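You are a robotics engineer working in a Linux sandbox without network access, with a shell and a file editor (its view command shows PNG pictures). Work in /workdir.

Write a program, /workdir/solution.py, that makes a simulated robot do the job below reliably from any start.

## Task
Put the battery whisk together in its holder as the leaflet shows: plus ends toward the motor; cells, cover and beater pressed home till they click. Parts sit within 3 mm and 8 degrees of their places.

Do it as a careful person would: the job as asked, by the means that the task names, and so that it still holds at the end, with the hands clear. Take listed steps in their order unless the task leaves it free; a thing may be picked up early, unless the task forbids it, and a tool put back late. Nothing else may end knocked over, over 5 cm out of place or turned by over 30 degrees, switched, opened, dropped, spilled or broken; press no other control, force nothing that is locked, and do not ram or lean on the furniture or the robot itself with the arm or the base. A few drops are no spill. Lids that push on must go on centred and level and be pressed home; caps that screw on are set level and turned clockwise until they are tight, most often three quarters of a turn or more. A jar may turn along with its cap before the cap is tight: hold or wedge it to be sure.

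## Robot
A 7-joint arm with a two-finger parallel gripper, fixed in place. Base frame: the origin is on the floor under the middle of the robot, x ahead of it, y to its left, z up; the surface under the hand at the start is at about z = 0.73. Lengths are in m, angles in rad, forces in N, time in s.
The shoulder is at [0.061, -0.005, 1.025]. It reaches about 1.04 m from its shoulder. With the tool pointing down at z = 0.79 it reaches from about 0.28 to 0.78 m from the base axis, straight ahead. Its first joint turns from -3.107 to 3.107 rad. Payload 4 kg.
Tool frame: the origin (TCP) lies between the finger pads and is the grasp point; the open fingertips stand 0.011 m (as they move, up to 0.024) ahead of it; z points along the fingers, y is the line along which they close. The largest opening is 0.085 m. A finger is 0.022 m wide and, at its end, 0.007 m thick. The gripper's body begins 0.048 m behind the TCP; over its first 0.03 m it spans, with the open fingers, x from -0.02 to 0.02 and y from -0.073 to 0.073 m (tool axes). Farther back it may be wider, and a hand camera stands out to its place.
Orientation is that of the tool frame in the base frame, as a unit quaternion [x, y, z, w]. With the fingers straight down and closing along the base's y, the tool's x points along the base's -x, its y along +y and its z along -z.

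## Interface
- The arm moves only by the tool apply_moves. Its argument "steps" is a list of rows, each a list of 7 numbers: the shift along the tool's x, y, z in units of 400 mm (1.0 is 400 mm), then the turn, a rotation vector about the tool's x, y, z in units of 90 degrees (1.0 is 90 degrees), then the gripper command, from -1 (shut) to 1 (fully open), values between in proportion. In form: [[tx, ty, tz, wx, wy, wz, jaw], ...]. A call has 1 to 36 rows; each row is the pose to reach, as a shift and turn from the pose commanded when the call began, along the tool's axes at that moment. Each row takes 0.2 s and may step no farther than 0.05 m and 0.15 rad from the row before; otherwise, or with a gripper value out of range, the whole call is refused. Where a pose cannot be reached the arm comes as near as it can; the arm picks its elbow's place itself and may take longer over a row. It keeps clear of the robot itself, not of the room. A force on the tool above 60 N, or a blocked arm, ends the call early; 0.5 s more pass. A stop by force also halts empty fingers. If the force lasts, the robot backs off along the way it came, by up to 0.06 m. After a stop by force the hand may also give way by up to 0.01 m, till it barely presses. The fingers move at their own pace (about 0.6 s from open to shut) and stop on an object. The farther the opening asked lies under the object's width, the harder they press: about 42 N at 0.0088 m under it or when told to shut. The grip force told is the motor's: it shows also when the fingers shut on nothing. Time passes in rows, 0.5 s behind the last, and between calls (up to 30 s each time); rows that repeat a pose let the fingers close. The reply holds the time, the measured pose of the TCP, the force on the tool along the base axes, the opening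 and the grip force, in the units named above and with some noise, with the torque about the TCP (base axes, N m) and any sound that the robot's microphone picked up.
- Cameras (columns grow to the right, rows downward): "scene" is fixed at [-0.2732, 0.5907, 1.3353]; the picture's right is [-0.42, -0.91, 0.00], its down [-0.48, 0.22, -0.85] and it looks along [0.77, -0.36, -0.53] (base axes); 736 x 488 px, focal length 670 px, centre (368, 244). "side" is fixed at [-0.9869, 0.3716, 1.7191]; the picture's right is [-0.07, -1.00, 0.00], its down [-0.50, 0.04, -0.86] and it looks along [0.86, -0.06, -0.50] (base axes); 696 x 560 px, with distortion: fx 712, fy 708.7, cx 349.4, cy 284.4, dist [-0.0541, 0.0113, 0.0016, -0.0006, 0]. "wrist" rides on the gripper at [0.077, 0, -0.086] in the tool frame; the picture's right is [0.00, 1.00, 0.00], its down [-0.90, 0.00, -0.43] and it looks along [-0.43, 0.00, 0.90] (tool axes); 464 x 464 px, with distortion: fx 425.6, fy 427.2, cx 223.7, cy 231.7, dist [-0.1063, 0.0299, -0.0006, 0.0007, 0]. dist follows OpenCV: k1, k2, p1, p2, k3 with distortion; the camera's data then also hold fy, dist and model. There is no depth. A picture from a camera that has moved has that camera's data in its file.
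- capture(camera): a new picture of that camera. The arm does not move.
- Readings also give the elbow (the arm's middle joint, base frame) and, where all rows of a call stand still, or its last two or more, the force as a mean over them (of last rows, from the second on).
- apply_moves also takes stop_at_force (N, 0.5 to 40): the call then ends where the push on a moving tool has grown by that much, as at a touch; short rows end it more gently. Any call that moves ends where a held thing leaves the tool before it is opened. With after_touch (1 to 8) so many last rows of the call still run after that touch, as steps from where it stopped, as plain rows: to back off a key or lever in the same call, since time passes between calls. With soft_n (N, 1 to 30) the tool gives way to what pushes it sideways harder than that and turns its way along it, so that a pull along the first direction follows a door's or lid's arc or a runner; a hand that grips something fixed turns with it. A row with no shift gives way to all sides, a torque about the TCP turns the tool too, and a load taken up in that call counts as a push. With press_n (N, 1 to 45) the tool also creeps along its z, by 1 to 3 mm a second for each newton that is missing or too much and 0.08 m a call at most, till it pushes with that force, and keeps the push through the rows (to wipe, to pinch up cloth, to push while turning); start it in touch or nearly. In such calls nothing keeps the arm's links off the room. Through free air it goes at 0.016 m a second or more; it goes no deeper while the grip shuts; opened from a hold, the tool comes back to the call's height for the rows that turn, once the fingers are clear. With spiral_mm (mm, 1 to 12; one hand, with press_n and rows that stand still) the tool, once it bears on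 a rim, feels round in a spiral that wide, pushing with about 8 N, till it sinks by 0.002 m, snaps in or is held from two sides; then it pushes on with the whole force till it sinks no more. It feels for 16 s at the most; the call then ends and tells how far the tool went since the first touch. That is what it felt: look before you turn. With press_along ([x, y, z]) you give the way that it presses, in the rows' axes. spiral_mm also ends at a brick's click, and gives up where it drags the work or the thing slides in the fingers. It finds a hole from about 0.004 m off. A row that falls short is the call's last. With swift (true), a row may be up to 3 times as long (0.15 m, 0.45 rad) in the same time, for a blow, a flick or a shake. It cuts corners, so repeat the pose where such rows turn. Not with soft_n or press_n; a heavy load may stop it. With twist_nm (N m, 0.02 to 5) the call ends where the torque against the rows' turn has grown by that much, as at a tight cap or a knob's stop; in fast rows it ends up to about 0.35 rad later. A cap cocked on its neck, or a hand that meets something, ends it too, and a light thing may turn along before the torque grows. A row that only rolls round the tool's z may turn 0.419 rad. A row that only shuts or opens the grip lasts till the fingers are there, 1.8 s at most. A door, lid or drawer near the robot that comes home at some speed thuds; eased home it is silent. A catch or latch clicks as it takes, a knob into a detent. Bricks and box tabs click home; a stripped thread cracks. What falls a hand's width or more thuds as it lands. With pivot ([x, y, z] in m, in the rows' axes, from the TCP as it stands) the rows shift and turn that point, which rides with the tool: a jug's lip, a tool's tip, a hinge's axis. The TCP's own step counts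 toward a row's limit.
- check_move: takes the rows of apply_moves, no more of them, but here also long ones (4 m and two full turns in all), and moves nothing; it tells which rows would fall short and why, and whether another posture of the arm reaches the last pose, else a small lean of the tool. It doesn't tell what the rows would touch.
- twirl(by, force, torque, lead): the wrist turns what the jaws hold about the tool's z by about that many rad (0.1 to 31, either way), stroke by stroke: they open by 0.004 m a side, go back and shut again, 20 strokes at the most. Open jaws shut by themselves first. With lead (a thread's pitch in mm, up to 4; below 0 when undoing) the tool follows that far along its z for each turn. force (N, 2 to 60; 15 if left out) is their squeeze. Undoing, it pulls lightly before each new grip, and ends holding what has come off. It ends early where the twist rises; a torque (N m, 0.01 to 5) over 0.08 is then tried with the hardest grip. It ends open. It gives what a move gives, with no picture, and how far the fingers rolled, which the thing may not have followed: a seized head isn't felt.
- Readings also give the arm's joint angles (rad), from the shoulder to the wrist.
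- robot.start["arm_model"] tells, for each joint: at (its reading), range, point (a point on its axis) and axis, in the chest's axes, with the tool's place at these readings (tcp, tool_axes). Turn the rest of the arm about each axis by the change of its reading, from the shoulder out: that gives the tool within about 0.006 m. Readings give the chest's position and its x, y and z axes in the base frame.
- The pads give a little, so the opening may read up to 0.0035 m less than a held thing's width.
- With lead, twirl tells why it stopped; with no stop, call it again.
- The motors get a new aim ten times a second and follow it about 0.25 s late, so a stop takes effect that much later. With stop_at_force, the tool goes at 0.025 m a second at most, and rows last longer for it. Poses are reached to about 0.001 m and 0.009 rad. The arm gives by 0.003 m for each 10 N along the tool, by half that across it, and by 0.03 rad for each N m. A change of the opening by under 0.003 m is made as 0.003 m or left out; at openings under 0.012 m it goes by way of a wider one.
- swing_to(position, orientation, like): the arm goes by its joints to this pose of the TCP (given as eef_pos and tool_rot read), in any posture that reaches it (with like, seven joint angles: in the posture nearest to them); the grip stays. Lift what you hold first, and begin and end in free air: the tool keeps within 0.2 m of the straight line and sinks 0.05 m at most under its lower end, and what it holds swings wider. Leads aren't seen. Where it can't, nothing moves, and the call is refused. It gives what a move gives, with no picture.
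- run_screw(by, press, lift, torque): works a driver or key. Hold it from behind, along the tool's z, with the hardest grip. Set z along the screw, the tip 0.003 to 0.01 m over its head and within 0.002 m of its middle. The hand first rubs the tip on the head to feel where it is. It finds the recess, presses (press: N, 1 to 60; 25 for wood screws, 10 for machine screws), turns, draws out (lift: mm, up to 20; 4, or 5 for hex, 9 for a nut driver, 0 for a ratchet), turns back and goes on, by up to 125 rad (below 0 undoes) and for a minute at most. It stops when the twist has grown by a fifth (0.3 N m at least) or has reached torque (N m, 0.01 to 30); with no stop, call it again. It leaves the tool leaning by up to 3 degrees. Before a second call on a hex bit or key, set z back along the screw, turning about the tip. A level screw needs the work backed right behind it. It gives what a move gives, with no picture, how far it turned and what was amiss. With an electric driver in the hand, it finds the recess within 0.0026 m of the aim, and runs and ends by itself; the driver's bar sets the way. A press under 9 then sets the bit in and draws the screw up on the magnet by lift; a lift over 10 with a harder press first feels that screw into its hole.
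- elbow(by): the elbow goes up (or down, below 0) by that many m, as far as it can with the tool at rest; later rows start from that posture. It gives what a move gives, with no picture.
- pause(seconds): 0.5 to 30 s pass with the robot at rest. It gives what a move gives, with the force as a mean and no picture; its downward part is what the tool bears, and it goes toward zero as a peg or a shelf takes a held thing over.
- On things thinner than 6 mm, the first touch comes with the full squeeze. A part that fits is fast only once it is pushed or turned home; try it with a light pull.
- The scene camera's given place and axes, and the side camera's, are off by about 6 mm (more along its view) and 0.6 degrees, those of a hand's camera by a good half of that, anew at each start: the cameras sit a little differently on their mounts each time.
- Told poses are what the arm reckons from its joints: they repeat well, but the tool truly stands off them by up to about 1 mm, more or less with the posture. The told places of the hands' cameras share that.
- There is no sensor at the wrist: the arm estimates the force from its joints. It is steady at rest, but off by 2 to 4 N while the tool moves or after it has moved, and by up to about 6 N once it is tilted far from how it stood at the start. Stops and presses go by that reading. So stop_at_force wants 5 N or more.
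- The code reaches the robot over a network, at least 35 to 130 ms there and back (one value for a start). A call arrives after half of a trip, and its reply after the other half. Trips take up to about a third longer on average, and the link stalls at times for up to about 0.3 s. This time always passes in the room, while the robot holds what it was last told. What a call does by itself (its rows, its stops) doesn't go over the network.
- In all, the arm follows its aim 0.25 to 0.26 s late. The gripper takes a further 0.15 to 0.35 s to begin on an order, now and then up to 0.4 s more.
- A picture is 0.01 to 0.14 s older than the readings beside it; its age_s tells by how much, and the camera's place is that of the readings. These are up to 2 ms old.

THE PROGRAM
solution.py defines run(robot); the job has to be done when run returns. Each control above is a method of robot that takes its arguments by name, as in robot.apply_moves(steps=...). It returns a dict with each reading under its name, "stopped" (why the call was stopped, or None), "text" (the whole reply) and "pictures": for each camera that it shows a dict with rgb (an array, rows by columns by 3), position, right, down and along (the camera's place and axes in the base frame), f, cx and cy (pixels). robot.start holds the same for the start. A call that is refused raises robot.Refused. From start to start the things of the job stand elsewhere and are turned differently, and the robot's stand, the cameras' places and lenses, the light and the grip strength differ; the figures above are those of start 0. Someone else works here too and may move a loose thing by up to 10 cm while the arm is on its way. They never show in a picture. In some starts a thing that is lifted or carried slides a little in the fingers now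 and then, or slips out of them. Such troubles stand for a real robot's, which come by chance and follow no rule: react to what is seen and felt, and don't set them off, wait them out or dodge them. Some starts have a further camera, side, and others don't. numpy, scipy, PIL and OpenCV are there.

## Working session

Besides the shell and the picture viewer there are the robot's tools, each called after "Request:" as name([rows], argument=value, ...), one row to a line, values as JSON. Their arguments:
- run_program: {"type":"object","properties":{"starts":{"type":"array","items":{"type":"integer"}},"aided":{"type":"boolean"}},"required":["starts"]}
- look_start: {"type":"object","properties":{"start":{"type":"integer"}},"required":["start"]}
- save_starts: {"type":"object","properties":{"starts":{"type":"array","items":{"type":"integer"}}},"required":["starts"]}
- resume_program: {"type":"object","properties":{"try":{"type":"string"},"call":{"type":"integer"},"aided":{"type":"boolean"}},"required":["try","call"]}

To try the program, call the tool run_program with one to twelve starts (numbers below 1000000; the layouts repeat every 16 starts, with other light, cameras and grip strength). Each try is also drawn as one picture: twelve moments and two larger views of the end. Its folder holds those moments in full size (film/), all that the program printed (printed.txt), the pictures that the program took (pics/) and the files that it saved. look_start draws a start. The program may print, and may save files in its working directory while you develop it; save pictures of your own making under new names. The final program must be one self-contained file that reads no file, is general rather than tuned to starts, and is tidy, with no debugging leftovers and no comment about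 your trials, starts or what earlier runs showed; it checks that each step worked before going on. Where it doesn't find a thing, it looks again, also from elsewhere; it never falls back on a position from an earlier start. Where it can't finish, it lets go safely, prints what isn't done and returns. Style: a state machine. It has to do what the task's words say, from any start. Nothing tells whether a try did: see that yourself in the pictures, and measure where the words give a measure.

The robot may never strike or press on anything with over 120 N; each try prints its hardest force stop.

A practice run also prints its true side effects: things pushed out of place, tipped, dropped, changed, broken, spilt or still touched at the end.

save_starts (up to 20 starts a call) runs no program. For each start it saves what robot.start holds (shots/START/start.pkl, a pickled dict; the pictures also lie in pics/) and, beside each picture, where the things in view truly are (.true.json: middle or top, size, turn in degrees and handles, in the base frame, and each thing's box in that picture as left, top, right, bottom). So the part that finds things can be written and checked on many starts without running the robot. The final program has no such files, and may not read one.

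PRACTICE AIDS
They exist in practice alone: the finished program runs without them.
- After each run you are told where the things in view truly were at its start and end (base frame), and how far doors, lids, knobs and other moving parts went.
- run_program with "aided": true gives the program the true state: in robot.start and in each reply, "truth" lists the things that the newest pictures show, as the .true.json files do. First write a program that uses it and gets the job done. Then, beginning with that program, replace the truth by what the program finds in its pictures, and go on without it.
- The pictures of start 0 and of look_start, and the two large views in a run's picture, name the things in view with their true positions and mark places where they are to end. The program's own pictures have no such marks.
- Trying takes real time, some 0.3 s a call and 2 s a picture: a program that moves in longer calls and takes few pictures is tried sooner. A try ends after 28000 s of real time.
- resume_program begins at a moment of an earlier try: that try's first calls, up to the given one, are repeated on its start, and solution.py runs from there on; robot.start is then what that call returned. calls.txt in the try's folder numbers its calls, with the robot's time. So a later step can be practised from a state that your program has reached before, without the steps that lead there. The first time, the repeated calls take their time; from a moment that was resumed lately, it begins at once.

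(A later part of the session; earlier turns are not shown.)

```bash
cd /workdir; wc -l src/*.py dev/*.py; cat src/g_job.py
```

```text
   197 src/a1_geom.py
    52 src/a2_paint.py
   121 src/b_models.py
   156 src/c1_view.py
   160 src/c2_find.py
    42 src/c3_calib.py
   162 src/d_arm.py
   236 src/e_scene.py
   165 src/f_grips.py
   405 src/g_job.py
    63 dev/base.py
    32 dev/e1.py
    27 dev/e2.py
    31 dev/e3.py
    31 dev/e4.py
    62 dev/e5.py
    80 dev/e6.py
    45 dev/e7.py
     4 dev/ed.py
    58 dev/hook.py
    19 dev/kin.py
    18 dev/lib.py
     8 dev/sheet.py
    16 dev/shots.py
     7 dev/show.py
    28 dev/t1.py
    20 dev/t2.py
    35 dev/t3.py
    71 dev/t4.py
    15 dev/t5.py
    42 dev/t6.py
    26 dev/t7.py
    26 dev/t8.py
    20 dev/t9.py
    20 dev/truth.py
    12 dev/u1.py
    26 dev/u2.py
    41 dev/u3.py
    13 dev/u4.py
     8 dev/u5.py
    34 dev/v0.py
     9 dev/vw.py
    21 dev/w1.py
    24 dev/w2.py
    11 dev/w3.py
     8 dev/w4.py
    26 dev/w5.py
    13 dev/w6.py
    13 dev/w7.py
    15 dev/w8.py
    18 dev/w9.py
     8 dev/x1.py
    12 dev/x2.py
  2812 total


# -------------------------------------------------------------------- the job

class State(enum.Enum):
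    FIND_HOLDER, SURVEY, TAKE_STOCK, CALIBRATE, CHOOSE, LOCATE, SEARCH, GRIP, PARK, SEAT, PRESS, PUSH_ON, CHECK, \
        RECOVER, LEAVE, DONE = range(16)


class Job:
    """Each state is a method that does its step, checks it and names the next state."""

    def __init__(self, robot):
        self.arm = Arm(robot)
        self.scene = Scene(whisk_parts())
        self.mount, self.calibrated = CAMERA_MOUNT, False
        self.views, self.surveys, self.mishaps = [], 0, 0
        self.part = self.plan = self.held = self.last_seen = None

    def run(self):
        state = State.FIND_HOLDER
        while state is not State.DONE:
            try:
                state = getattr(self, state.name.lower())()
            except Mishap:
                self.mishaps += 1
                state = State.RECOVER if self.mishaps < 30 else State.LEAVE

    # ------------------------------------------------------ moving and looking

    def travel(self, goal, exact=True):
        """Goes up, across and down, no higher than the things on the way need."""
        arm = self.arm
        relief = self.scene.relief([self.part] if self.held is not None else [], clutter=60 * MM)
        load = None if self.held is None else carry(self.held, self.part.shape.points)
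        level = 0.0
        for tool in [arm.aim] + arm.route(arm.aim, goal, 8 * MM):
            room = relief.hand_room(tool, arm.gap, 6)
            if load is not None:
                room = min(room, relief.room(carry(tool, load), 6))
            level = max(level, tool[2, 3] - room + 10 * MM)
        start, end = (shifted(tool, EZ * max(least, level - tool[2, 3])) for tool, least in ((arm.aim, 0), (goal, 4 * MM)))
        if not (arm.go(start, pace=20 * MM) and arm.go(end) and arm.go(goal, pace=20 * MM)):
            if exact or arm.reply['stopped']:
                raise Mishap

    def look(self):
        return View(self.arm.look(), self.mount, self.arm.gap)

    def look_at(self, target, distance, earlier=()):
        """A view of the target from an easy pose, and from another side than the earlier views."""
        arm, out = self.arm, heading(target - self.arm.shoulder)
        options = []
        for yaw in out + np.arange(-165, 166, 15) * DEG:
            for lean in np.arange(0, 45, 7) * DEG:
                rotation = pointing_down(yaw, np.cross(bearing(out), EZ) * lean)
                ray = rotation @ self.mount[:3, :3] @ unit(np.array([0, -0.1, 1]))
                tool = pose(target - ray * distance - rotation @ self.mount[:3, 3], rotation)
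                cost = effort(arm, tool) + lean + 4 * (1 + ray[2]) + 0.15 * abs(arm.roll(tool) - arm.roll_now())
                cost += sum(3 * math.exp(20 * (ray @ unit(target - view.eye) - 1)) for view in earlier)
                options.append((cost, tool, target - np.outer(np.arange(8, 80, 2) * MM, ray)))
        relief = self.scene.relief([self.part], clutter=60 * MM)
        ground = self.scene.relief([self.part])
        _, tool = min(((cost + 3 * (ground.room(line, 5) < 0) + 50 * (relief.hand_room(tool, arm.gap, 10) < 20 * MM), tool)
                       for cost, tool, line in options), key=lambda option: option[0])
        self.travel(tool, exact=False)
        arm.raise_elbow()
        return self.look()

    def looks_at(self, target, distance, count):
        views = []
        for _ in range(count):
            views.append(self.look_at(target, distance, views))
        return views

    def examine(self):
        """Takes close looks at the part and names the state that its pose calls for."""
        scene, part = self.scene, self.part
        self.last_seen = part.middle
        around = (part.middle, part.shape.radius + 30 * MM)
        self.arm.set_gap(max(self.arm.opening, 50 * MM))
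        views = self.looks_at(part.middle, 0.16 + 1.2 * part.shape.radius, 2)
        at = scene.inspect(part, views, around)
        if at is None:
            views = [views[1], self.look_at(part.middle, 0.2 + part.shape.radius, views)]
            at = scene.inspect(part, views, around)
        if at is None:
            part.ruled_out.append(self.last_seen)
            return State.SEARCH
        part.at = at
        off = part.offset(self.seat_of(part))
        note('offset', off)
        far, turned = np.linalg.norm(off[:3]), np.linalg.norm(off[3:])
        if (far < 2.5 * MM and turned < 7 * DEG and part.push is None) or (far < 6 * MM and part.clicked):
            part.seated = True
            return State.CHOOSE
        if part.push is not None and part.push[2] and far < 6 * MM and turned < 10 * DEG and part.presses < 2:
            return State.PRESS
        scene.refresh(part, views)
        return State.GRIP

    def look_at_load(self):
        """A view in which the held part is fitted anew, since it may have slid between the pads."""
        view, shape = self.look(), self.part.shape
        sights, axes = self.scene.sights([view], [self.part]), view.tool[:3, :3]
        expected = view.tool @ self.held
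        spread = [1.5 * MM, 0.15 * MM, 0.5 * MM, 0.002, 0.5 * MM / shape.radius, 0.002]
        fits = []
        for at, bonus in ((expected, 0.15), (polish(shape, sights, expected, (1, 0, 1, 0, 1, 0), 3, axes), 0)):
            at = fit_edges(shape, at, [sights[0].pair], spread, axes=axes)
            fits.append(Fit(likelihood(shape, at, sights) + bonus, at))
        best = max(fits, key=lambda fit: fit.merit)
        note('load', (fits, expected, view))
        if not self.holding():
            raise Mishap
        self.held = inverse(view.tool) @ best.at
        return view

    def holding(self):
        return self.held is not None and -min(3.5 * MM, self.plan.pinch.width / 2) < self.arm.gap - self.plan.pinch.width < 3 * MM

    def seat_of(self, part, shell=None):
        """Where the part belongs; the beater's place depends on how the motor lies."""
        shell = self.scene.holder.at if shell is None else shell
        if part.shape is BEATER:
            motor = next(p for p in self.scene.parts if p.shape is MOTOR)
            off = motor.offset(self.scene.holder.at @ motor.seat)
            shell = shell @ nudged(motor.seat, off * [1, 1, 0, 0, 0, 1]) @ inverse(motor.seat)
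        return shell @ part.seat

    def line_up(self):
        """The tool's pose with the part at its seat, from a look past the part at the shell round that seat."""
        part, view = self.part, self.look_at_load()
        others = [(p.shape, p.at) for p in self.scene.parts if p.seated]
        blocked = blocker(view, view.fingers() + others + [(part.shape, view.tool @ self.held)])
        middle, near = view.project(self.seat_of(part)[:3, 3])
        far = np.linalg.norm(np.dstack(np.meshgrid(*map(np.arange, view.size))) - middle, axis=2)
        blocked[far > (part.shape.radius + 25 * MM) * near * view.focal[0]] = math.inf
        shell = fit_edges(HOLDER, self.scene.holder.at, [(view, blocked)], [1 * MM, 1 * MM, 0.1 * MM, 1e-4, 1e-4, 0.002])
        note('shell', shell)
        return self.seat_of(part, shell) @ inverse(self.held)

    def hover(self, clear):
        self.travel(shifted(self.seat_of(self.part) @ inverse(self.held), clear))

    def lower(self, goal, entry):
        """Lowers the held part from the height at which it enters; false if it comes to stand on something."""
        arm, drop = self.arm, self.part.drop
        arm.home_in(shifted(goal, (entry + 2 * MM) * EZ), -EZ)
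        lag = arm.lag
        note('sink', (entry + 2 * MM, True, apart(arm.tool, shifted(goal, (entry + 2 * MM) * EZ)), arm.force))
        for height in np.linspace(entry - 3.5 * MM, drop, math.ceil((entry - drop) / (4 * MM))):
            short = -arm.advance(shifted(goal, height * EZ), lag, 12)[2]
            note('sink', (height, True, apart(arm.tool, shifted(goal, height * EZ)), arm.force))
            if short > 1.5 * MM:
                return height + short < drop + 2.5 * MM
        return True

    def release(self, spare):
        """Opens the fingers a little and draws them back."""
        arm = self.arm
        self.part.at, self.part.placed, self.held = arm.tool @ self.held, True, None
        arm.set_gap(self.plan.pinch.width + 2 * spare)
        arm.go(arm.aim @ pose(-12 * MM * EZ), pace=6 * MM)
        arm.rise(15 * MM)

    def listen(self):
        self.part.clicked |= any(word in sound for sound in self.arm.sounds for word in ('snap', 'click'))
        self.arm.sounds.clear()
        return self.part.clicked

    # ------------------------------------------------------------------ states

    def find_holder(self):
        arm, scene, holder = self.arm, self.scene, self.scene.holder
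        arm.straighten(scene.table + 0.39)
        arm.rise(max(0.0, scene.table + 0.33 - arm.tool[2, 3]))
        first = heading(arm.tool[:3, 3])
        for swing in (None, 0, 28, -28, 56, -56, 84, -84):
            if swing is None:
                views = [self.look()]
            else:
                views = [self.look_at(0.6 * bearing(first + swing * DEG) + EZ * scene.table, 0.45)]
            at = scene.find(holder, views, (0.55 * bearing(heading(views[0].eye)) + EZ * scene.table, 0.6))
            if at is None:
                continue
            views = self.looks_at(at[:3, 3], 0.42, 1)
            at = scene.find(holder, views, (at[:3, 3], 0.3))
            if at is not None and agreement(HOLDER, at, scene.sights(views, [holder])) > 0.3:
                holder.at = at
                return State.SURVEY
        return State.LEAVE

    def survey(self):
        scene = self.scene
        self.surveys += 1
        if self.surveys > 10:
            return State.LEAVE
        self.arm.set_gap(FULL_GAP)
        reach = 1.0 if self.surveys % 2 else 1.25
        spots = [(u, v) for v, us in ((0.09, (-0.3, -0.1, 0.1, 0.3)), (-0.1, (0.3, 0.1, -0.1, -0.3))) for u in us]
        middle = pose([*scene.holder.at[:2, 3], scene.table], scene.holder.at[:3, :3])
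        self.views = []
        for u, v in spots:
            self.views.append(self.look_at(carry(middle, [u * reach, v * reach, 0]), 0.42))
        return State.TAKE_STOCK

    def take_stock(self):
        self.scene.take_stock(self.views)
        return State.CHOOSE if self.calibrated else State.CALIBRATE

    def calibrate(self):
        scene = self.scene
        self.arm.set_gap(0.05)
        views = [self.look_at(scene.holder.at[:3, 3], 0.2)]
        for distance in (0.17, 0.2, 0.17):
            views.append(self.look_at(scene.holder.at[:3, 3], distance, views))
        mount = rough_mount(views)
        for view in views:
            view.camera = view.tool @ mount
        sights = scene.sights(views, [scene.holder] + scene.parts)
        fits = []
        for twin in (np.eye(4), spin(EZ * math.pi)):
            at = polish(HOLDER, sights, scene.holder.at @ twin, (1, 1, 1, 0, 0, 1), 5)
            fits.append(calibrate(views, at, mount))
            for view in views:
                view.camera = view.tool @ mount
        at, mount, quality = max(fits, key=lambda fit: fit[2])
        if quality < 0.6:
            scene.holder.at = None
            return State.FIND_HOLDER
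        scene.holder.at, scene.table, self.mount, self.calibrated = at, at[2, 3] - FLOOR, mount, True
        for view in self.views + views:
            view.camera = view.tool @ mount
        self.views += views
        return State.TAKE_STOCK

    def choose(self):
        self.part = next((part for part in self.scene.parts if not part.seated), None)
        if self.part is None:
            return State.LEAVE
        if self.part.at is None:
            self.part.ruled_out.clear()
            return State.SURVEY
        return State.LOCATE

    def locate(self):
        self.part.tries += 1
        return self.examine() if self.part.tries < 15 else State.LEAVE

    def search(self):
        scene, part = self.scene, self.part
        part.at, part.placed = None, False
        self.arm.set_gap(FULL_GAP)
        views = self.looks_at(self.last_seen, 0.38, 2)
        scene.trace_table(views)
        part.at = scene.find(part, views, (self.last_seen, 0.25))
        return State.SURVEY if part.at is None else State.LOCATE

    def grip(self):
        arm, scene, part = self.arm, self.scene, self.part
        wanted = part is next(p for p in scene.parts if not p.seated)
        plan = self.plan = plan_grip(arm, part, self.seat_of(part) if wanted else None, scene.relief([part]),
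                                     scene.relief([part], clutter=15 * MM))
        note('plan', plan)
        if plan is None:
            near = [p for p in scene.parts if p is not part and not p.seated and p.at is not None and part.distance(p) < 30 * MM]
            self.part = min(near, key=lambda p: p.tries, default=part)
            return State.LOCATE
        part.at = plan.tool @ plan.held
        arm.set_gap(plan.opening)
        self.travel(plan.tool @ pose(-(np.ptp(carry(plan.held, part.shape.corners)[:, 2]).clip(0, 25 * MM) + 12 * MM) * EZ))
        sights = scene.sights([self.look()], [part])
        if agreement(part.shape, part.at, sights) < 0.2:
            return State.LOCATE
        at = fit_edges(part.shape, part.at, [sights[0].pair], [1 * MM, 1 * MM, 0.1 * MM, 1e-4, 1e-4, 0.3 * MM / part.shape.radius])
        note('hover', apart(at, part.at))
        goal = at @ inverse(plan.held)
        short = arm.advance(goal @ pose(-4 * MM * EZ), arm.lag, 8)
        if np.linalg.norm(short[:3]) < 2.5 * MM:
            short = arm.advance(goal, arm.lag, 8)
        note('arrived', (True, short))
        if np.linalg.norm(short[:3]) < 2 * MM:
            arm.set_gap(plan.pinch.width - 10 * MM)
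            self.held = plan.held @ np.eye(4)
            self.held[[0, 2], 3] = (inverse(arm.tool) @ at)[[0, 2], 3]
            if self.holding():
                arm.go(shifted(arm.aim, 8 * MM * EZ), pace=4 * MM)
                part.clicked, part.presses = False, 0
                return State.PARK if plan.up is not None else State.PUSH_ON if part.shape is BEATER else State.SEAT
            self.held = None
            arm.set_gap(plan.opening)
        arm.go(arm.aim @ pose(-25 * MM * EZ), pace=8 * MM)
        return State.LOCATE

    def park(self):
        """Sets the held part down on a free spot, lying better than before."""
        arm, scene, part = self.arm, self.scene, self.part
        up = self.plan.up if self.plan.up is not None else EZ
        relief = scene.relief([part], clutter=30 * MM)
        steps = np.arange(-0.3, 0.31, 0.02)
        spots = np.stack(np.meshgrid(steps, steps, [0]), -1).reshape(-1, 3) + [*scene.holder.at[:2, 3], scene.table]
        spots = [s for s in spots[scene.on_table(spots, part.shape.radius + 50 * MM)] if relief.room(s[None], 30) > -1e-6]
        foot = (0.3 * MM - (part.shape.corners @ up).min()) * EZ
        poses = [pose(spot + foot, turn(EZ * yaw * DEG) @ turn(between(up, EZ))) for spot in spots for yaw in range(0, 360, 30)]

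        def cost(at):
            tool = at @ inverse(self.held)
            return effort(arm, tool) + 5 * np.linalg.norm(at[:3, 3] - arm.aim[:3, 3]) + 0.1 * abs(arm.roll(tool) - arm.roll_now())

        for at in sorted(poses, key=cost):
            goal = at @ inverse(self.held)
            if relief.room(carry(at, part.shape.points), 25) > 0 and relief.hand_room(goal, self.plan.opening, 6) > -1.5 * MM:
                self.travel(shifted(goal, 8 * MM * EZ))
                arm.advance(goal, arm.lag, 6)
                self.release(8 * MM)
                return State.CHOOSE
        return State.LEAVE

    def seat(self):
        """Lowers the held part into the shell; where it stands on a rim, looks again and tries beside that."""
        arm, part = self.arm, self.part
        entry = (15 if part.shape is COVER else 7) * MM
        self.hover((entry + 15 * MM) * EZ)
        arm.sounds.clear()
        for along, across in ((0, 0), (0, 0), (-0.5, 0), (0.5, 0), (-1, 0.6), (1, -0.6), (-0.3, -1), (0.3, 1)):
            goal = shifted(self.line_up(), self.scene.holder.at[:3, :3] @ [along * MM, across * MM, 0])
            if self.lower(goal, entry):
                self.release(4.5 * MM)
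                return State.CHECK if part.push is None else State.PRESS
            arm.go(shifted(goal, (entry + 3 * MM) * EZ), pace=5 * MM)
        return State.PARK

    def press(self):
        """Presses the part home with shut fingers, harder each time, till it clicks."""
        arm, part = self.arm, self.part
        part.presses += 1
        top = carry(self.seat_of(part), part.shape.corners[:, 2].max() * EZ)
        along = heading(self.scene.holder.at[:3, 0])
        tools = [pose(top + (tip_length(0) + 9 * MM) * EZ, pointing_down(along + k * math.pi)) for k in (0, 1)]
        arm.set_gap(0)
        self.travel(min(tools, key=lambda tool: effort(arm, tool) + 0.1 * abs(arm.roll(tool) - arm.roll_now())))
        for force in (7, 20, 30, 42):
            arm.push(-EZ, force, 2.4)
            note('press', (force, arm.force, arm.tool[2, 3] - tip_length(0) - top[2], list(arm.sounds)))
            if self.listen() or arm.tool[2, 3] - tip_length(0) - top[2] > 5 * MM:
                break
        arm.rise(25 * MM)
        return State.CHECK

    def push_on(self):
        """Pushes the held beater on along the motor's shaft till it clicks."""
        arm, part = self.arm, self.part
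        out = self.seat_of(part)[:3, 0]
        self.hover(22 * MM * out + 8 * MM * EZ)
        goal = self.line_up()
        arm.sounds.clear()
        arm.home_in(shifted(goal, 17 * MM * out), -out)
        lag = arm.lag
        for ahead in (10 * MM, 3 * MM):
            short = -arm.advance(shifted(goal, ahead * out), lag, 12)[:3] @ out
            note('slide', (ahead, True, apart(arm.tool, shifted(goal, ahead * out)), arm.force))
            if short > 2 * MM and ahead + short > 9 * MM:
                arm.push(-out, 10, 1, spiral_mm=3)
                note('spiral', (arm.reply['text'], apart(arm.tool, goal)))
                break
        for force in (12, 22, 32):
            if self.listen() or apart(arm.tool, goal)[:3] @ out > 9 * MM:
                break
            arm.push(-out, force, 1.6)
            note('press', (force, arm.force, apart(arm.tool, goal)[:3] @ out, list(arm.sounds)))
        if self.listen():
            self.release(6 * MM)
            return State.CHECK
        arm.go(shifted(arm.aim, 22 * MM * out), pace=5 * MM)
        part.tries += 1
        return State.PUSH_ON if part.tries % 3 else State.PARK

    def check(self):
        self.part.at = self.seat_of(self.part)
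        return self.examine()

    def recover(self):
        """Gets clear after a stop or a lost part."""
        arm, part = self.arm, self.part
        arm.rise(30 * MM)
        if self.holding():
            return State.PARK
        if self.held is not None:
            self.last_seen = np.array([*(arm.tool @ self.held)[:2, 3], self.scene.table])
            self.held = None
            part.ruled_out.clear()
            return State.SEARCH
        arm.straighten(self.scene.table + 0.39)
        return State.CHOOSE if self.calibrated else State.FIND_HOLDER

    def leave(self):
        self.arm.rise(0.05)
        missing = [part.name for part in self.scene.parts if not part.seated]
        print('Not done: ' + ', '.join(missing) + ' not in place.' if missing else 'The whisk is put together.')
        return State.DONE


def run(robot):
    Job(robot).run()
```

```bash
cd /workdir; cat src/f_grips.py src/d_arm.py
```

```text
# ------------------------------------------------------------ choosing a grip

class Pinch:
    """A way to take a part between the pads. Sizes are in mm, in the part's frame.

    The pads close along axis on a face between the corners low and high, and the fingertips go at most
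    depth beyond centre. The face counts where it lies margin inside the pad; enough of it makes a firm hold.
    """

    def __init__(self, axis, width, low, high, depth, margin, enough, seats=True, centre=(0, 0, 0)):
        self.axis, self.width, self.depth, self.margin = np.eye(3)[axis], width * MM, depth * MM, margin * MM
        self.enough, self.seats, self.centre = enough, seats, np.array(centre) * MM
        steps = [np.linspace(a, b, round(b - a) + 1) for a, b in zip(low, high)]
        self.face = np.stack(np.meshgrid(*steps), -1).reshape(-1, 3) * MM

    def grips(self):
        """The deepest poses of the tool, in the part's frame."""
        for pitch in np.arange(0, 360, 7.5) * DEG:
            ahead = turn(self.axis * pitch) @ (EX if self.axis[2] else -EZ)
            side = np.cross(self.axis, ahead)
            across = (self.face - self.centre) @ side
            step = max(2.5 * MM, np.ptp(across) / 16)
            for slide in step * np.arange(round((across.min() - 5 * MM) / step), round((across.max() + 5 * MM) / step) + 1):
                place = self.centre + side * slide + ahead * (self.depth - tip_length(self.width))
                for sign in (1, -1):
                    yield pose(place, np.column_stack([side * sign, self.axis * sign, ahead]))

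    def bite(self, grip):
        """One for a firm hold, zero for none."""
        x, _, z = carry(inverse(grip), self.face).T
        aside, behind = PAD_HALF - self.margin - np.abs(x), tip_length(self.width) - self.margin - z
        inside = (aside > 0) & (behind > 0) & (0.55 * aside + 0.85 * behind > 1.2 * MM)
        return min(1.0, inside.sum() / self.enough)


class Part(Thing):
    """A part of the whisk: its seat in the holder's frame, the poses that look the same, and how to take it."""

    def __init__(self, name, shape, paint, seat, twins, pinches, drop=0, push=None):
        super().__init__(name, shape, paint)
        self.seat, self.twins, self.pinches = pose(np.array(seat) * MM), twins, pinches
        self.drop, self.push = drop * MM, push
        self.round = len(twins) > 2
        self.seated = self.clicked = False
        self.tries = self.presses = 0

    def grips(self):
        return [(pinch, grip, bite) for pinch in self.pinches for grip in pinch.grips()
                if (bite := pinch.bite(grip)) > 0.1]

    def nearest_twin(self, at, like):
        """The look-alike of the pose that is turned least from the given rotation."""
        if self.round:
            local = at[:3, :3].T @ like
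            return at @ spin(EX * math.atan2(local[2, 1] - local[1, 2], local[1, 1] + local[2, 2]))
        return max((at @ twin for twin in self.twins), key=lambda t: (t[:3, :3] * like).sum())

    def offset(self, seat):
        """How far the part lies from the seat, and how far it is turned, in the seat's axes."""
        return apart(inverse(seat) @ self.nearest_twin(self.at, seat[:3, :3]), np.eye(4))

    def tilt(self, up):
        """How far the part is from lying as it will in the shell, if this is its upward direction."""
        if self.round:
            return abs(math.asin(np.clip(up[0], -1, 1)))
        return math.acos(np.clip(max(twin[:3, 2] @ up for twin in self.twins), -1, 1))


def whisk_parts():
    """The parts in the leaflet's order."""
    same = [np.eye(4)]
    rolls = [spin(EX * a * DEG) for a in np.arange(-180, 180, 10)]
    contact = [Pinch(0, 3, (0, -9.5, -8), (0, 9.5, 8), -4.5, 1, 55, centre=(0, 0, -0.7)),
               Pinch(1, 19, (-1.5, 0, -8), (1.5, 0, 8), 6, 0.8, 20, False),
               Pinch(2, 16, (-1.5, -9.5, 0), (1.5, 9.5, 0), 6, 0.8, 20, False)]
    switch = [Pinch(0, 12, (0, -10, -7), (0, 10, 7), 3, 1, 100), Pinch(1, 20, (-6, 0, -7), (6, 0, 7), 3, 1, 100)]
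    motor = [Pinch(1, 20, (-12.5, 0, 0), (12.5, 0, 0), 3.5, 2, 17),
             Pinch(2, 15, (-12.5, -6, 0), (12.5, 6, 0), 3, 1, 100, False),
             Pinch(0, 25, (0, -6, -7), (0, 6, 7), -2.2, 1, 45, False)]
    cell = [Pinch(1, 14, (-25, 0, 0), (23, 0, 0), 3.5, 2, 17), Pinch(0, 50, (0, -2, -2), (0, 2, 2), 4, 1, 20, False)]
    cover = [Pinch(1, 28, (-81, 0, -8), (81, 0, 8), 5, 1, 200), Pinch(2, 16, (-81, -14, 0), (81, 14, 0), 10, 1, 300, False)]
    beater = [Pinch(1, 11.5, (-12, 0, 0), (12, 0, 0), 4, 2, 14)]
    return [Part('spring contact', CONTACT, 'brass', (-75.4, 0, 8), same, contact),
            Part('switch block', SWITCH, 'black', (43.7, 0, 7), same + [spin(EZ * math.pi)], switch),
            Part('motor', MOTOR, 'steel', (65.2, 0, 7.5), same + [spin(EX * math.pi)], motor, 3),
            Part('front cell', CELL, 'blue', (8.8, 0, 7.1), rolls, cell, 3.5, -EZ),
            Part('rear cell', CELL, 'blue', (-42.5, 0, 7.1), rolls, cell, 3.5, -EZ),
            Part('cover', COVER, 'red', (0, 0, 10.5), same, cover, 2.5, -EZ),
            Part('beater', BEATER, 'black', (94.7, 0, 7.5), rolls, beater, 0, -EX)]


Plan = namedtuple('Plan', 'cost pinch tool opening held up')
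STEEPEST = 56 * DEG


def lean_of(tool):
    return math.acos(np.clip(-tool[2, 2], -1, 1))


def effort(arm, tool):
    """What it costs to have the tool stand so."""
    strain = arm.strain(tool)
    return (math.inf if strain > 1 else 4 * max(0.0, strain - 0.4) ** 2) + 1.5 * max(0.0, abs(arm.roll(tool)) - 2.3)


def parked_way(part, ahead):
    """The part's upward direction for setting it down, if the fingers point along ahead; and its cost."""
    ups = [-unit(ahead * [0, 1, 1])] if part.round else part.shape.stances[:, 2]
    ways = []
    for up in ups:
        swing = between(up, -ahead)
        lean = np.linalg.norm(swing)
        excess = max(0.0, lean - STEEPEST)
        if excess < (36 * DEG if part.shape is COVER else 1e-9):
            ways.append((10 + 4 * part.tilt(up) + lean ** 2 + 3 * excess, turn(unit(swing) * excess) @ up))
    return min(ways, key=lambda way: way[0], default=(math.inf, None))


def foot_room(part, grip, gap, up):
    """How far the fingers stay above a table on which the part is set down with this side up."""
    return (carry(grip, hand_cloud(round(gap, 3))[0]) @ up).min() - (part.shape.corners @ up).min()


def plan_grip(arm, part, seat, relief, cautious):
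    """The best grip that brings the part to its seat or, failing that, to a better rest on the table.

    cautious is the relief with unknown things counted in; the plan's up is None if it goes to the seat.
    """
    ways = functools.cache(lambda ahead: parked_way(part, np.array(ahead)))
    options = []
    for twin in part.twins:
        at = part.at @ twin
        for pinch, grip, bite in part.grips:
            down = -at[2, :3] @ grip[:3, 2]
            if down < math.cos(STEEPEST) or abs(at[2, :3] @ grip[:3, 1]) > 0.6:
                continue
            cost = math.acos(min(down, 1)) ** 2 + 2 * (at[2, :3] @ grip[:3, 1]) ** 2 + abs(grip[:3, 3] @ grip[:3, 0]) / 0.05
            if seat is not None and pinch.seats and grip[2, 2] < -math.cos(31 * DEG):
                options.append((cost + 6 * lean_of(grip) ** 2, bite, at, pinch, grip, None))
            extra, up = ways(tuple(grip[:3, 2].round(6)))
            options.append((cost + extra, bite, at, pinch, grip, up))
    best = None
    for cost, bite, at, pinch, grip, up in sorted(options, key=lambda o: o[0] + 5 * (1 - o[1]) ** 2):
        if cost + 5 * (1 - bite) ** 2 >= (best.cost if best else math.inf):
            break
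        cost += effort(arm, at @ grip) + (effort(arm, seat @ grip) if up is None else 0)
        for spare, margin, extra in ((8, 3, 0), (4.5, 2, 0.6), (2.2, 1, 1.8)):
            if cost + extra >= (best.cost if best else math.inf):
                break
            opening, drawn = pinch.width + 2 * spare * MM, grip
            for _ in range(4):
                rooms = [relief.hand_room(at @ drawn, gap, margin) - 0.8 * MM for gap in (opening, pinch.width)]
                rooms.append(foot_room(part, drawn, pinch.width, up) - 0.8 * MM if up is not None else
                             relief.hand_room(seat @ drawn, pinch.width + 6 * MM, 1) - 0.7 * MM + part.drop)
                if min(rooms) > -0.1 * MM:
                    bite = pinch.bite(drawn)
                    total = cost + extra + 5 * (1 - bite) ** 2 + 3 * (cautious.hand_room(at @ drawn, opening, 1) < 0)
                    if bite > 0.1 and (not best or total < best.cost):
                        best = Plan(total, pinch, at @ drawn, opening, inverse(drawn), up)
                    break
                drawn = drawn @ pose(EZ * min(rooms) / math.cos(lean_of(at @ drawn)))
    return best


# ------------------------------------------------------------------- the arm

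class Mishap(Exception):
    """A move ended early where it should not have, or the held part left the fingers."""


class Arm:
    """Moves the tool by absolute poses and keeps the last readings."""

    def __init__(self, robot):
        self.robot = robot
        model = robot.start['arm_model']
        points = np.array(model['point'])
        self.shoulder = np.array(robot.start['chest position']) + points[1] @ np.array(robot.start['chest axes'])
        self.upper, self.fore, self.hand = (np.linalg.norm(a - b) for a, b in (
            (points[3], points[1]), (points[5], points[3]), (np.array(model['tcp']), points[5])))
        self.reply = robot.start
        self.offset = np.zeros(3)
        self.aim = self.tool
        self.opening = FULL_GAP
        self.sounds = []

    @property
    def tool(self):
        return pose(self.reply['eef_pos'] + self.offset, Rotation.from_quat(self.reply['tool_rot']).as_matrix())

    @property
    def gap(self):
        return self.reply['finger_gap']

    @property
    def force(self):
        return np.array(self.reply['ft_force'])

    @property
    def lag(self):
        return apart(self.aim, self.tool)

    def look(self):
        """A picture from the wrist. Its camera's place also ties the readings to the pictures' frame."""
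        picture = self.robot.capture(camera='wrist')['pictures']['wrist']
        change = (camera_pose(picture) @ inverse(CAMERA_MOUNT))[:3, 3] - self.tool[:3, 3]
        self.offset, self.aim = self.offset + change, shifted(self.aim, change)
        return picture

    def wrist(self, tool):
        return tool[:3, 3] - self.hand * tool[:3, 2] - self.shoulder

    def strain(self, tool):
        """Zero where the arm stands at ease, one at the end of its reach or of its wrist's bend."""
        wrist = self.wrist(tool)
        far, longest = np.linalg.norm(wrist), self.upper + self.fore
        if not 0.24 < far < longest:
            return 9.0
        dip = math.acos((self.fore ** 2 + far ** 2 - self.upper ** 2) / (2 * self.fore * far))
        forearm = turn(np.cross(EZ, bearing(heading(wrist))) * dip) @ wrist / far
        bend = math.acos(forearm @ tool[:3, 2])
        return max(0.0, (far - longest + 0.06) / 0.05, (0.33 - math.hypot(*wrist[:2])) / 0.1, (bend - 1.6) / 0.3,
                   0.6 - bend * 2)

    def roll(self, tool):
        """The last joint's angle, roughly, with the elbow upright."""
        return wrap(yaw_and_lean(tool[:3, :3])[0] - heading(self.wrist(tool)))

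    def roll_now(self):
        joints, roll = self.reply['joint angles'], self.roll(self.aim)
        rough = joints[6] + joints[4] * math.cos(joints[5])
        return rough + wrap(roll - rough)

    def route(self, start, goal, pace):
        """Poses on the straight way, turning the way round that the last joint allows."""
        (yaw0, lean0), (yaw1, lean1) = yaw_and_lean(start[:3, :3]), yaw_and_lean(goal[:3, :3])
        swing, now = wrap(yaw1 - yaw0), self.roll_now()
        sweep = wrap(heading(self.wrist(goal)) - heading(self.wrist(start)))
        end = now + wrap(self.roll(start) - now) + swing - sweep
        if abs(end) > math.pi + (0.2 if abs(swing) < 0.3 else 0):
            swing -= math.copysign(2 * math.pi, end)
        shift = goal[:3, 3] - start[:3, 3]
        count = max(1, math.ceil(np.linalg.norm(shift) / pace),
                    math.ceil((abs(swing) + np.linalg.norm(lean1 - lean0)) / 0.14))
        return [pose(start[:3, 3] + shift * k, pointing_down(yaw0 + swing * k, lean0 + (lean1 - lean0) * k))
                for k in np.arange(1, count + 1) / count]

    def follow(self, poses, **options):
        """Runs through the poses; tells whether the last one was reached."""
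        for first in range(0, len(poses), 36):
            part, back = poses[first:first + 36], inverse(self.aim)
            rows = [[*((back @ p)[:3, 3] / 0.4), *(turn_vector((back @ p)[:3, :3]) / (math.pi / 2)),
                     2 * self.opening / FULL_GAP - 1] for p in part]
            self.reply = self.robot.apply_moves(steps=np.round(rows, 7).tolist(), **options)
            self.sounds += [self.reply['heard']] if 'heard' in self.reply else []
            if self.reply['stopped'] or 'out of reach' in self.reply['text']:
                self.aim = self.tool
                if 'left the tool' in self.reply['text']:
                    raise Mishap
                return False
            self.aim = part[-1]
        return True

    def go(self, goal, pace=45 * MM, **options):
        if np.abs(apart(goal, self.aim)).max() < 1e-4:
            return True
        return self.follow(self.route(self.aim, goal, pace), **options)

    def home_in(self, goal, way):
        """Comes to the goal in short strokes along the way, aiming off by the arm's lag, till it is dead on."""
        lag = self.lag
        for _ in range(5):
            if not self.follow(self.route(self.aim, nudged(shifted(goal, -4 * MM * way), lag), 8 * MM) + [nudged(goal, lag)]):
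                raise Mishap
            miss = apart(goal, self.tool)
            if np.linalg.norm(np.cross(miss[:3], way)) < 0.25 * MM and np.linalg.norm(miss[3:]) < 0.3 * DEG:
                break
            lag += 0.8 * miss

    def advance(self, goal, lag, force):
        """Goes on gently toward the goal; tells the step by which the tool ends short of it."""
        self.go(nudged(goal, lag), pace=5 * MM, stop_at_force=force)
        return apart(goal, self.tool)

    def push(self, way, force, seconds, **options):
        """Bears along the way with the given force."""
        self.follow([self.aim] * round(seconds / 0.2), press_n=force, press_along=(way @ self.aim[:3, :3]).tolist(),
                    **options)
        self.aim = self.tool

    def rise(self, height):
        done = self.go(shifted(self.aim, height * EZ), pace=15 * MM)
        if np.linalg.norm(self.lag[:3]) > 2 * MM:
            self.aim = self.tool
        return done

    def set_gap(self, opening):
        opening = float(np.clip(opening, 0, FULL_GAP))
        if opening != self.opening:
            self.opening = opening
            self.follow([self.aim] * 3)

    def raise_elbow(self):
        """Brings the elbow back over the arm if it has swung out to the side."""
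        aside = np.cross(EZ, bearing(heading(self.wrist(self.aim)))) @ (self.reply['elbow'] - self.shoulder)
        if abs(aside) > 0.15:
            self.reply = self.robot.elbow(by=0.3)
            self.aim = self.tool

    def straighten(self, height):
        """If the arm stands twisted, swings it into its plain posture, with the hand at the given height."""
        joints = self.reply['joint angles']
        if joints[1] > 0 and abs(joints[2]) < 1.2:
            return
        self.rise(max(0.0, height - self.aim[2, 3]))
        out = heading(self.aim[:3, 3] - self.shoulder)
        roll = float(np.clip(self.roll(self.aim), -1.5, 1.5))
        place = self.shoulder * [1, 1, 0] + 0.48 * bearing(out) + EZ * height
        try:
            self.reply = self.robot.swing_to(position=place.tolist(), like=[out, 0.4, 0, 1.3, 0, 1.4, roll],
                                             orientation=Rotation.from_matrix(pointing_down(out + roll)).as_quat().tolist())
        except self.robot.Refused:
            self.reply = self.robot.elbow(by=0.3)
        self.aim = self.tool
```

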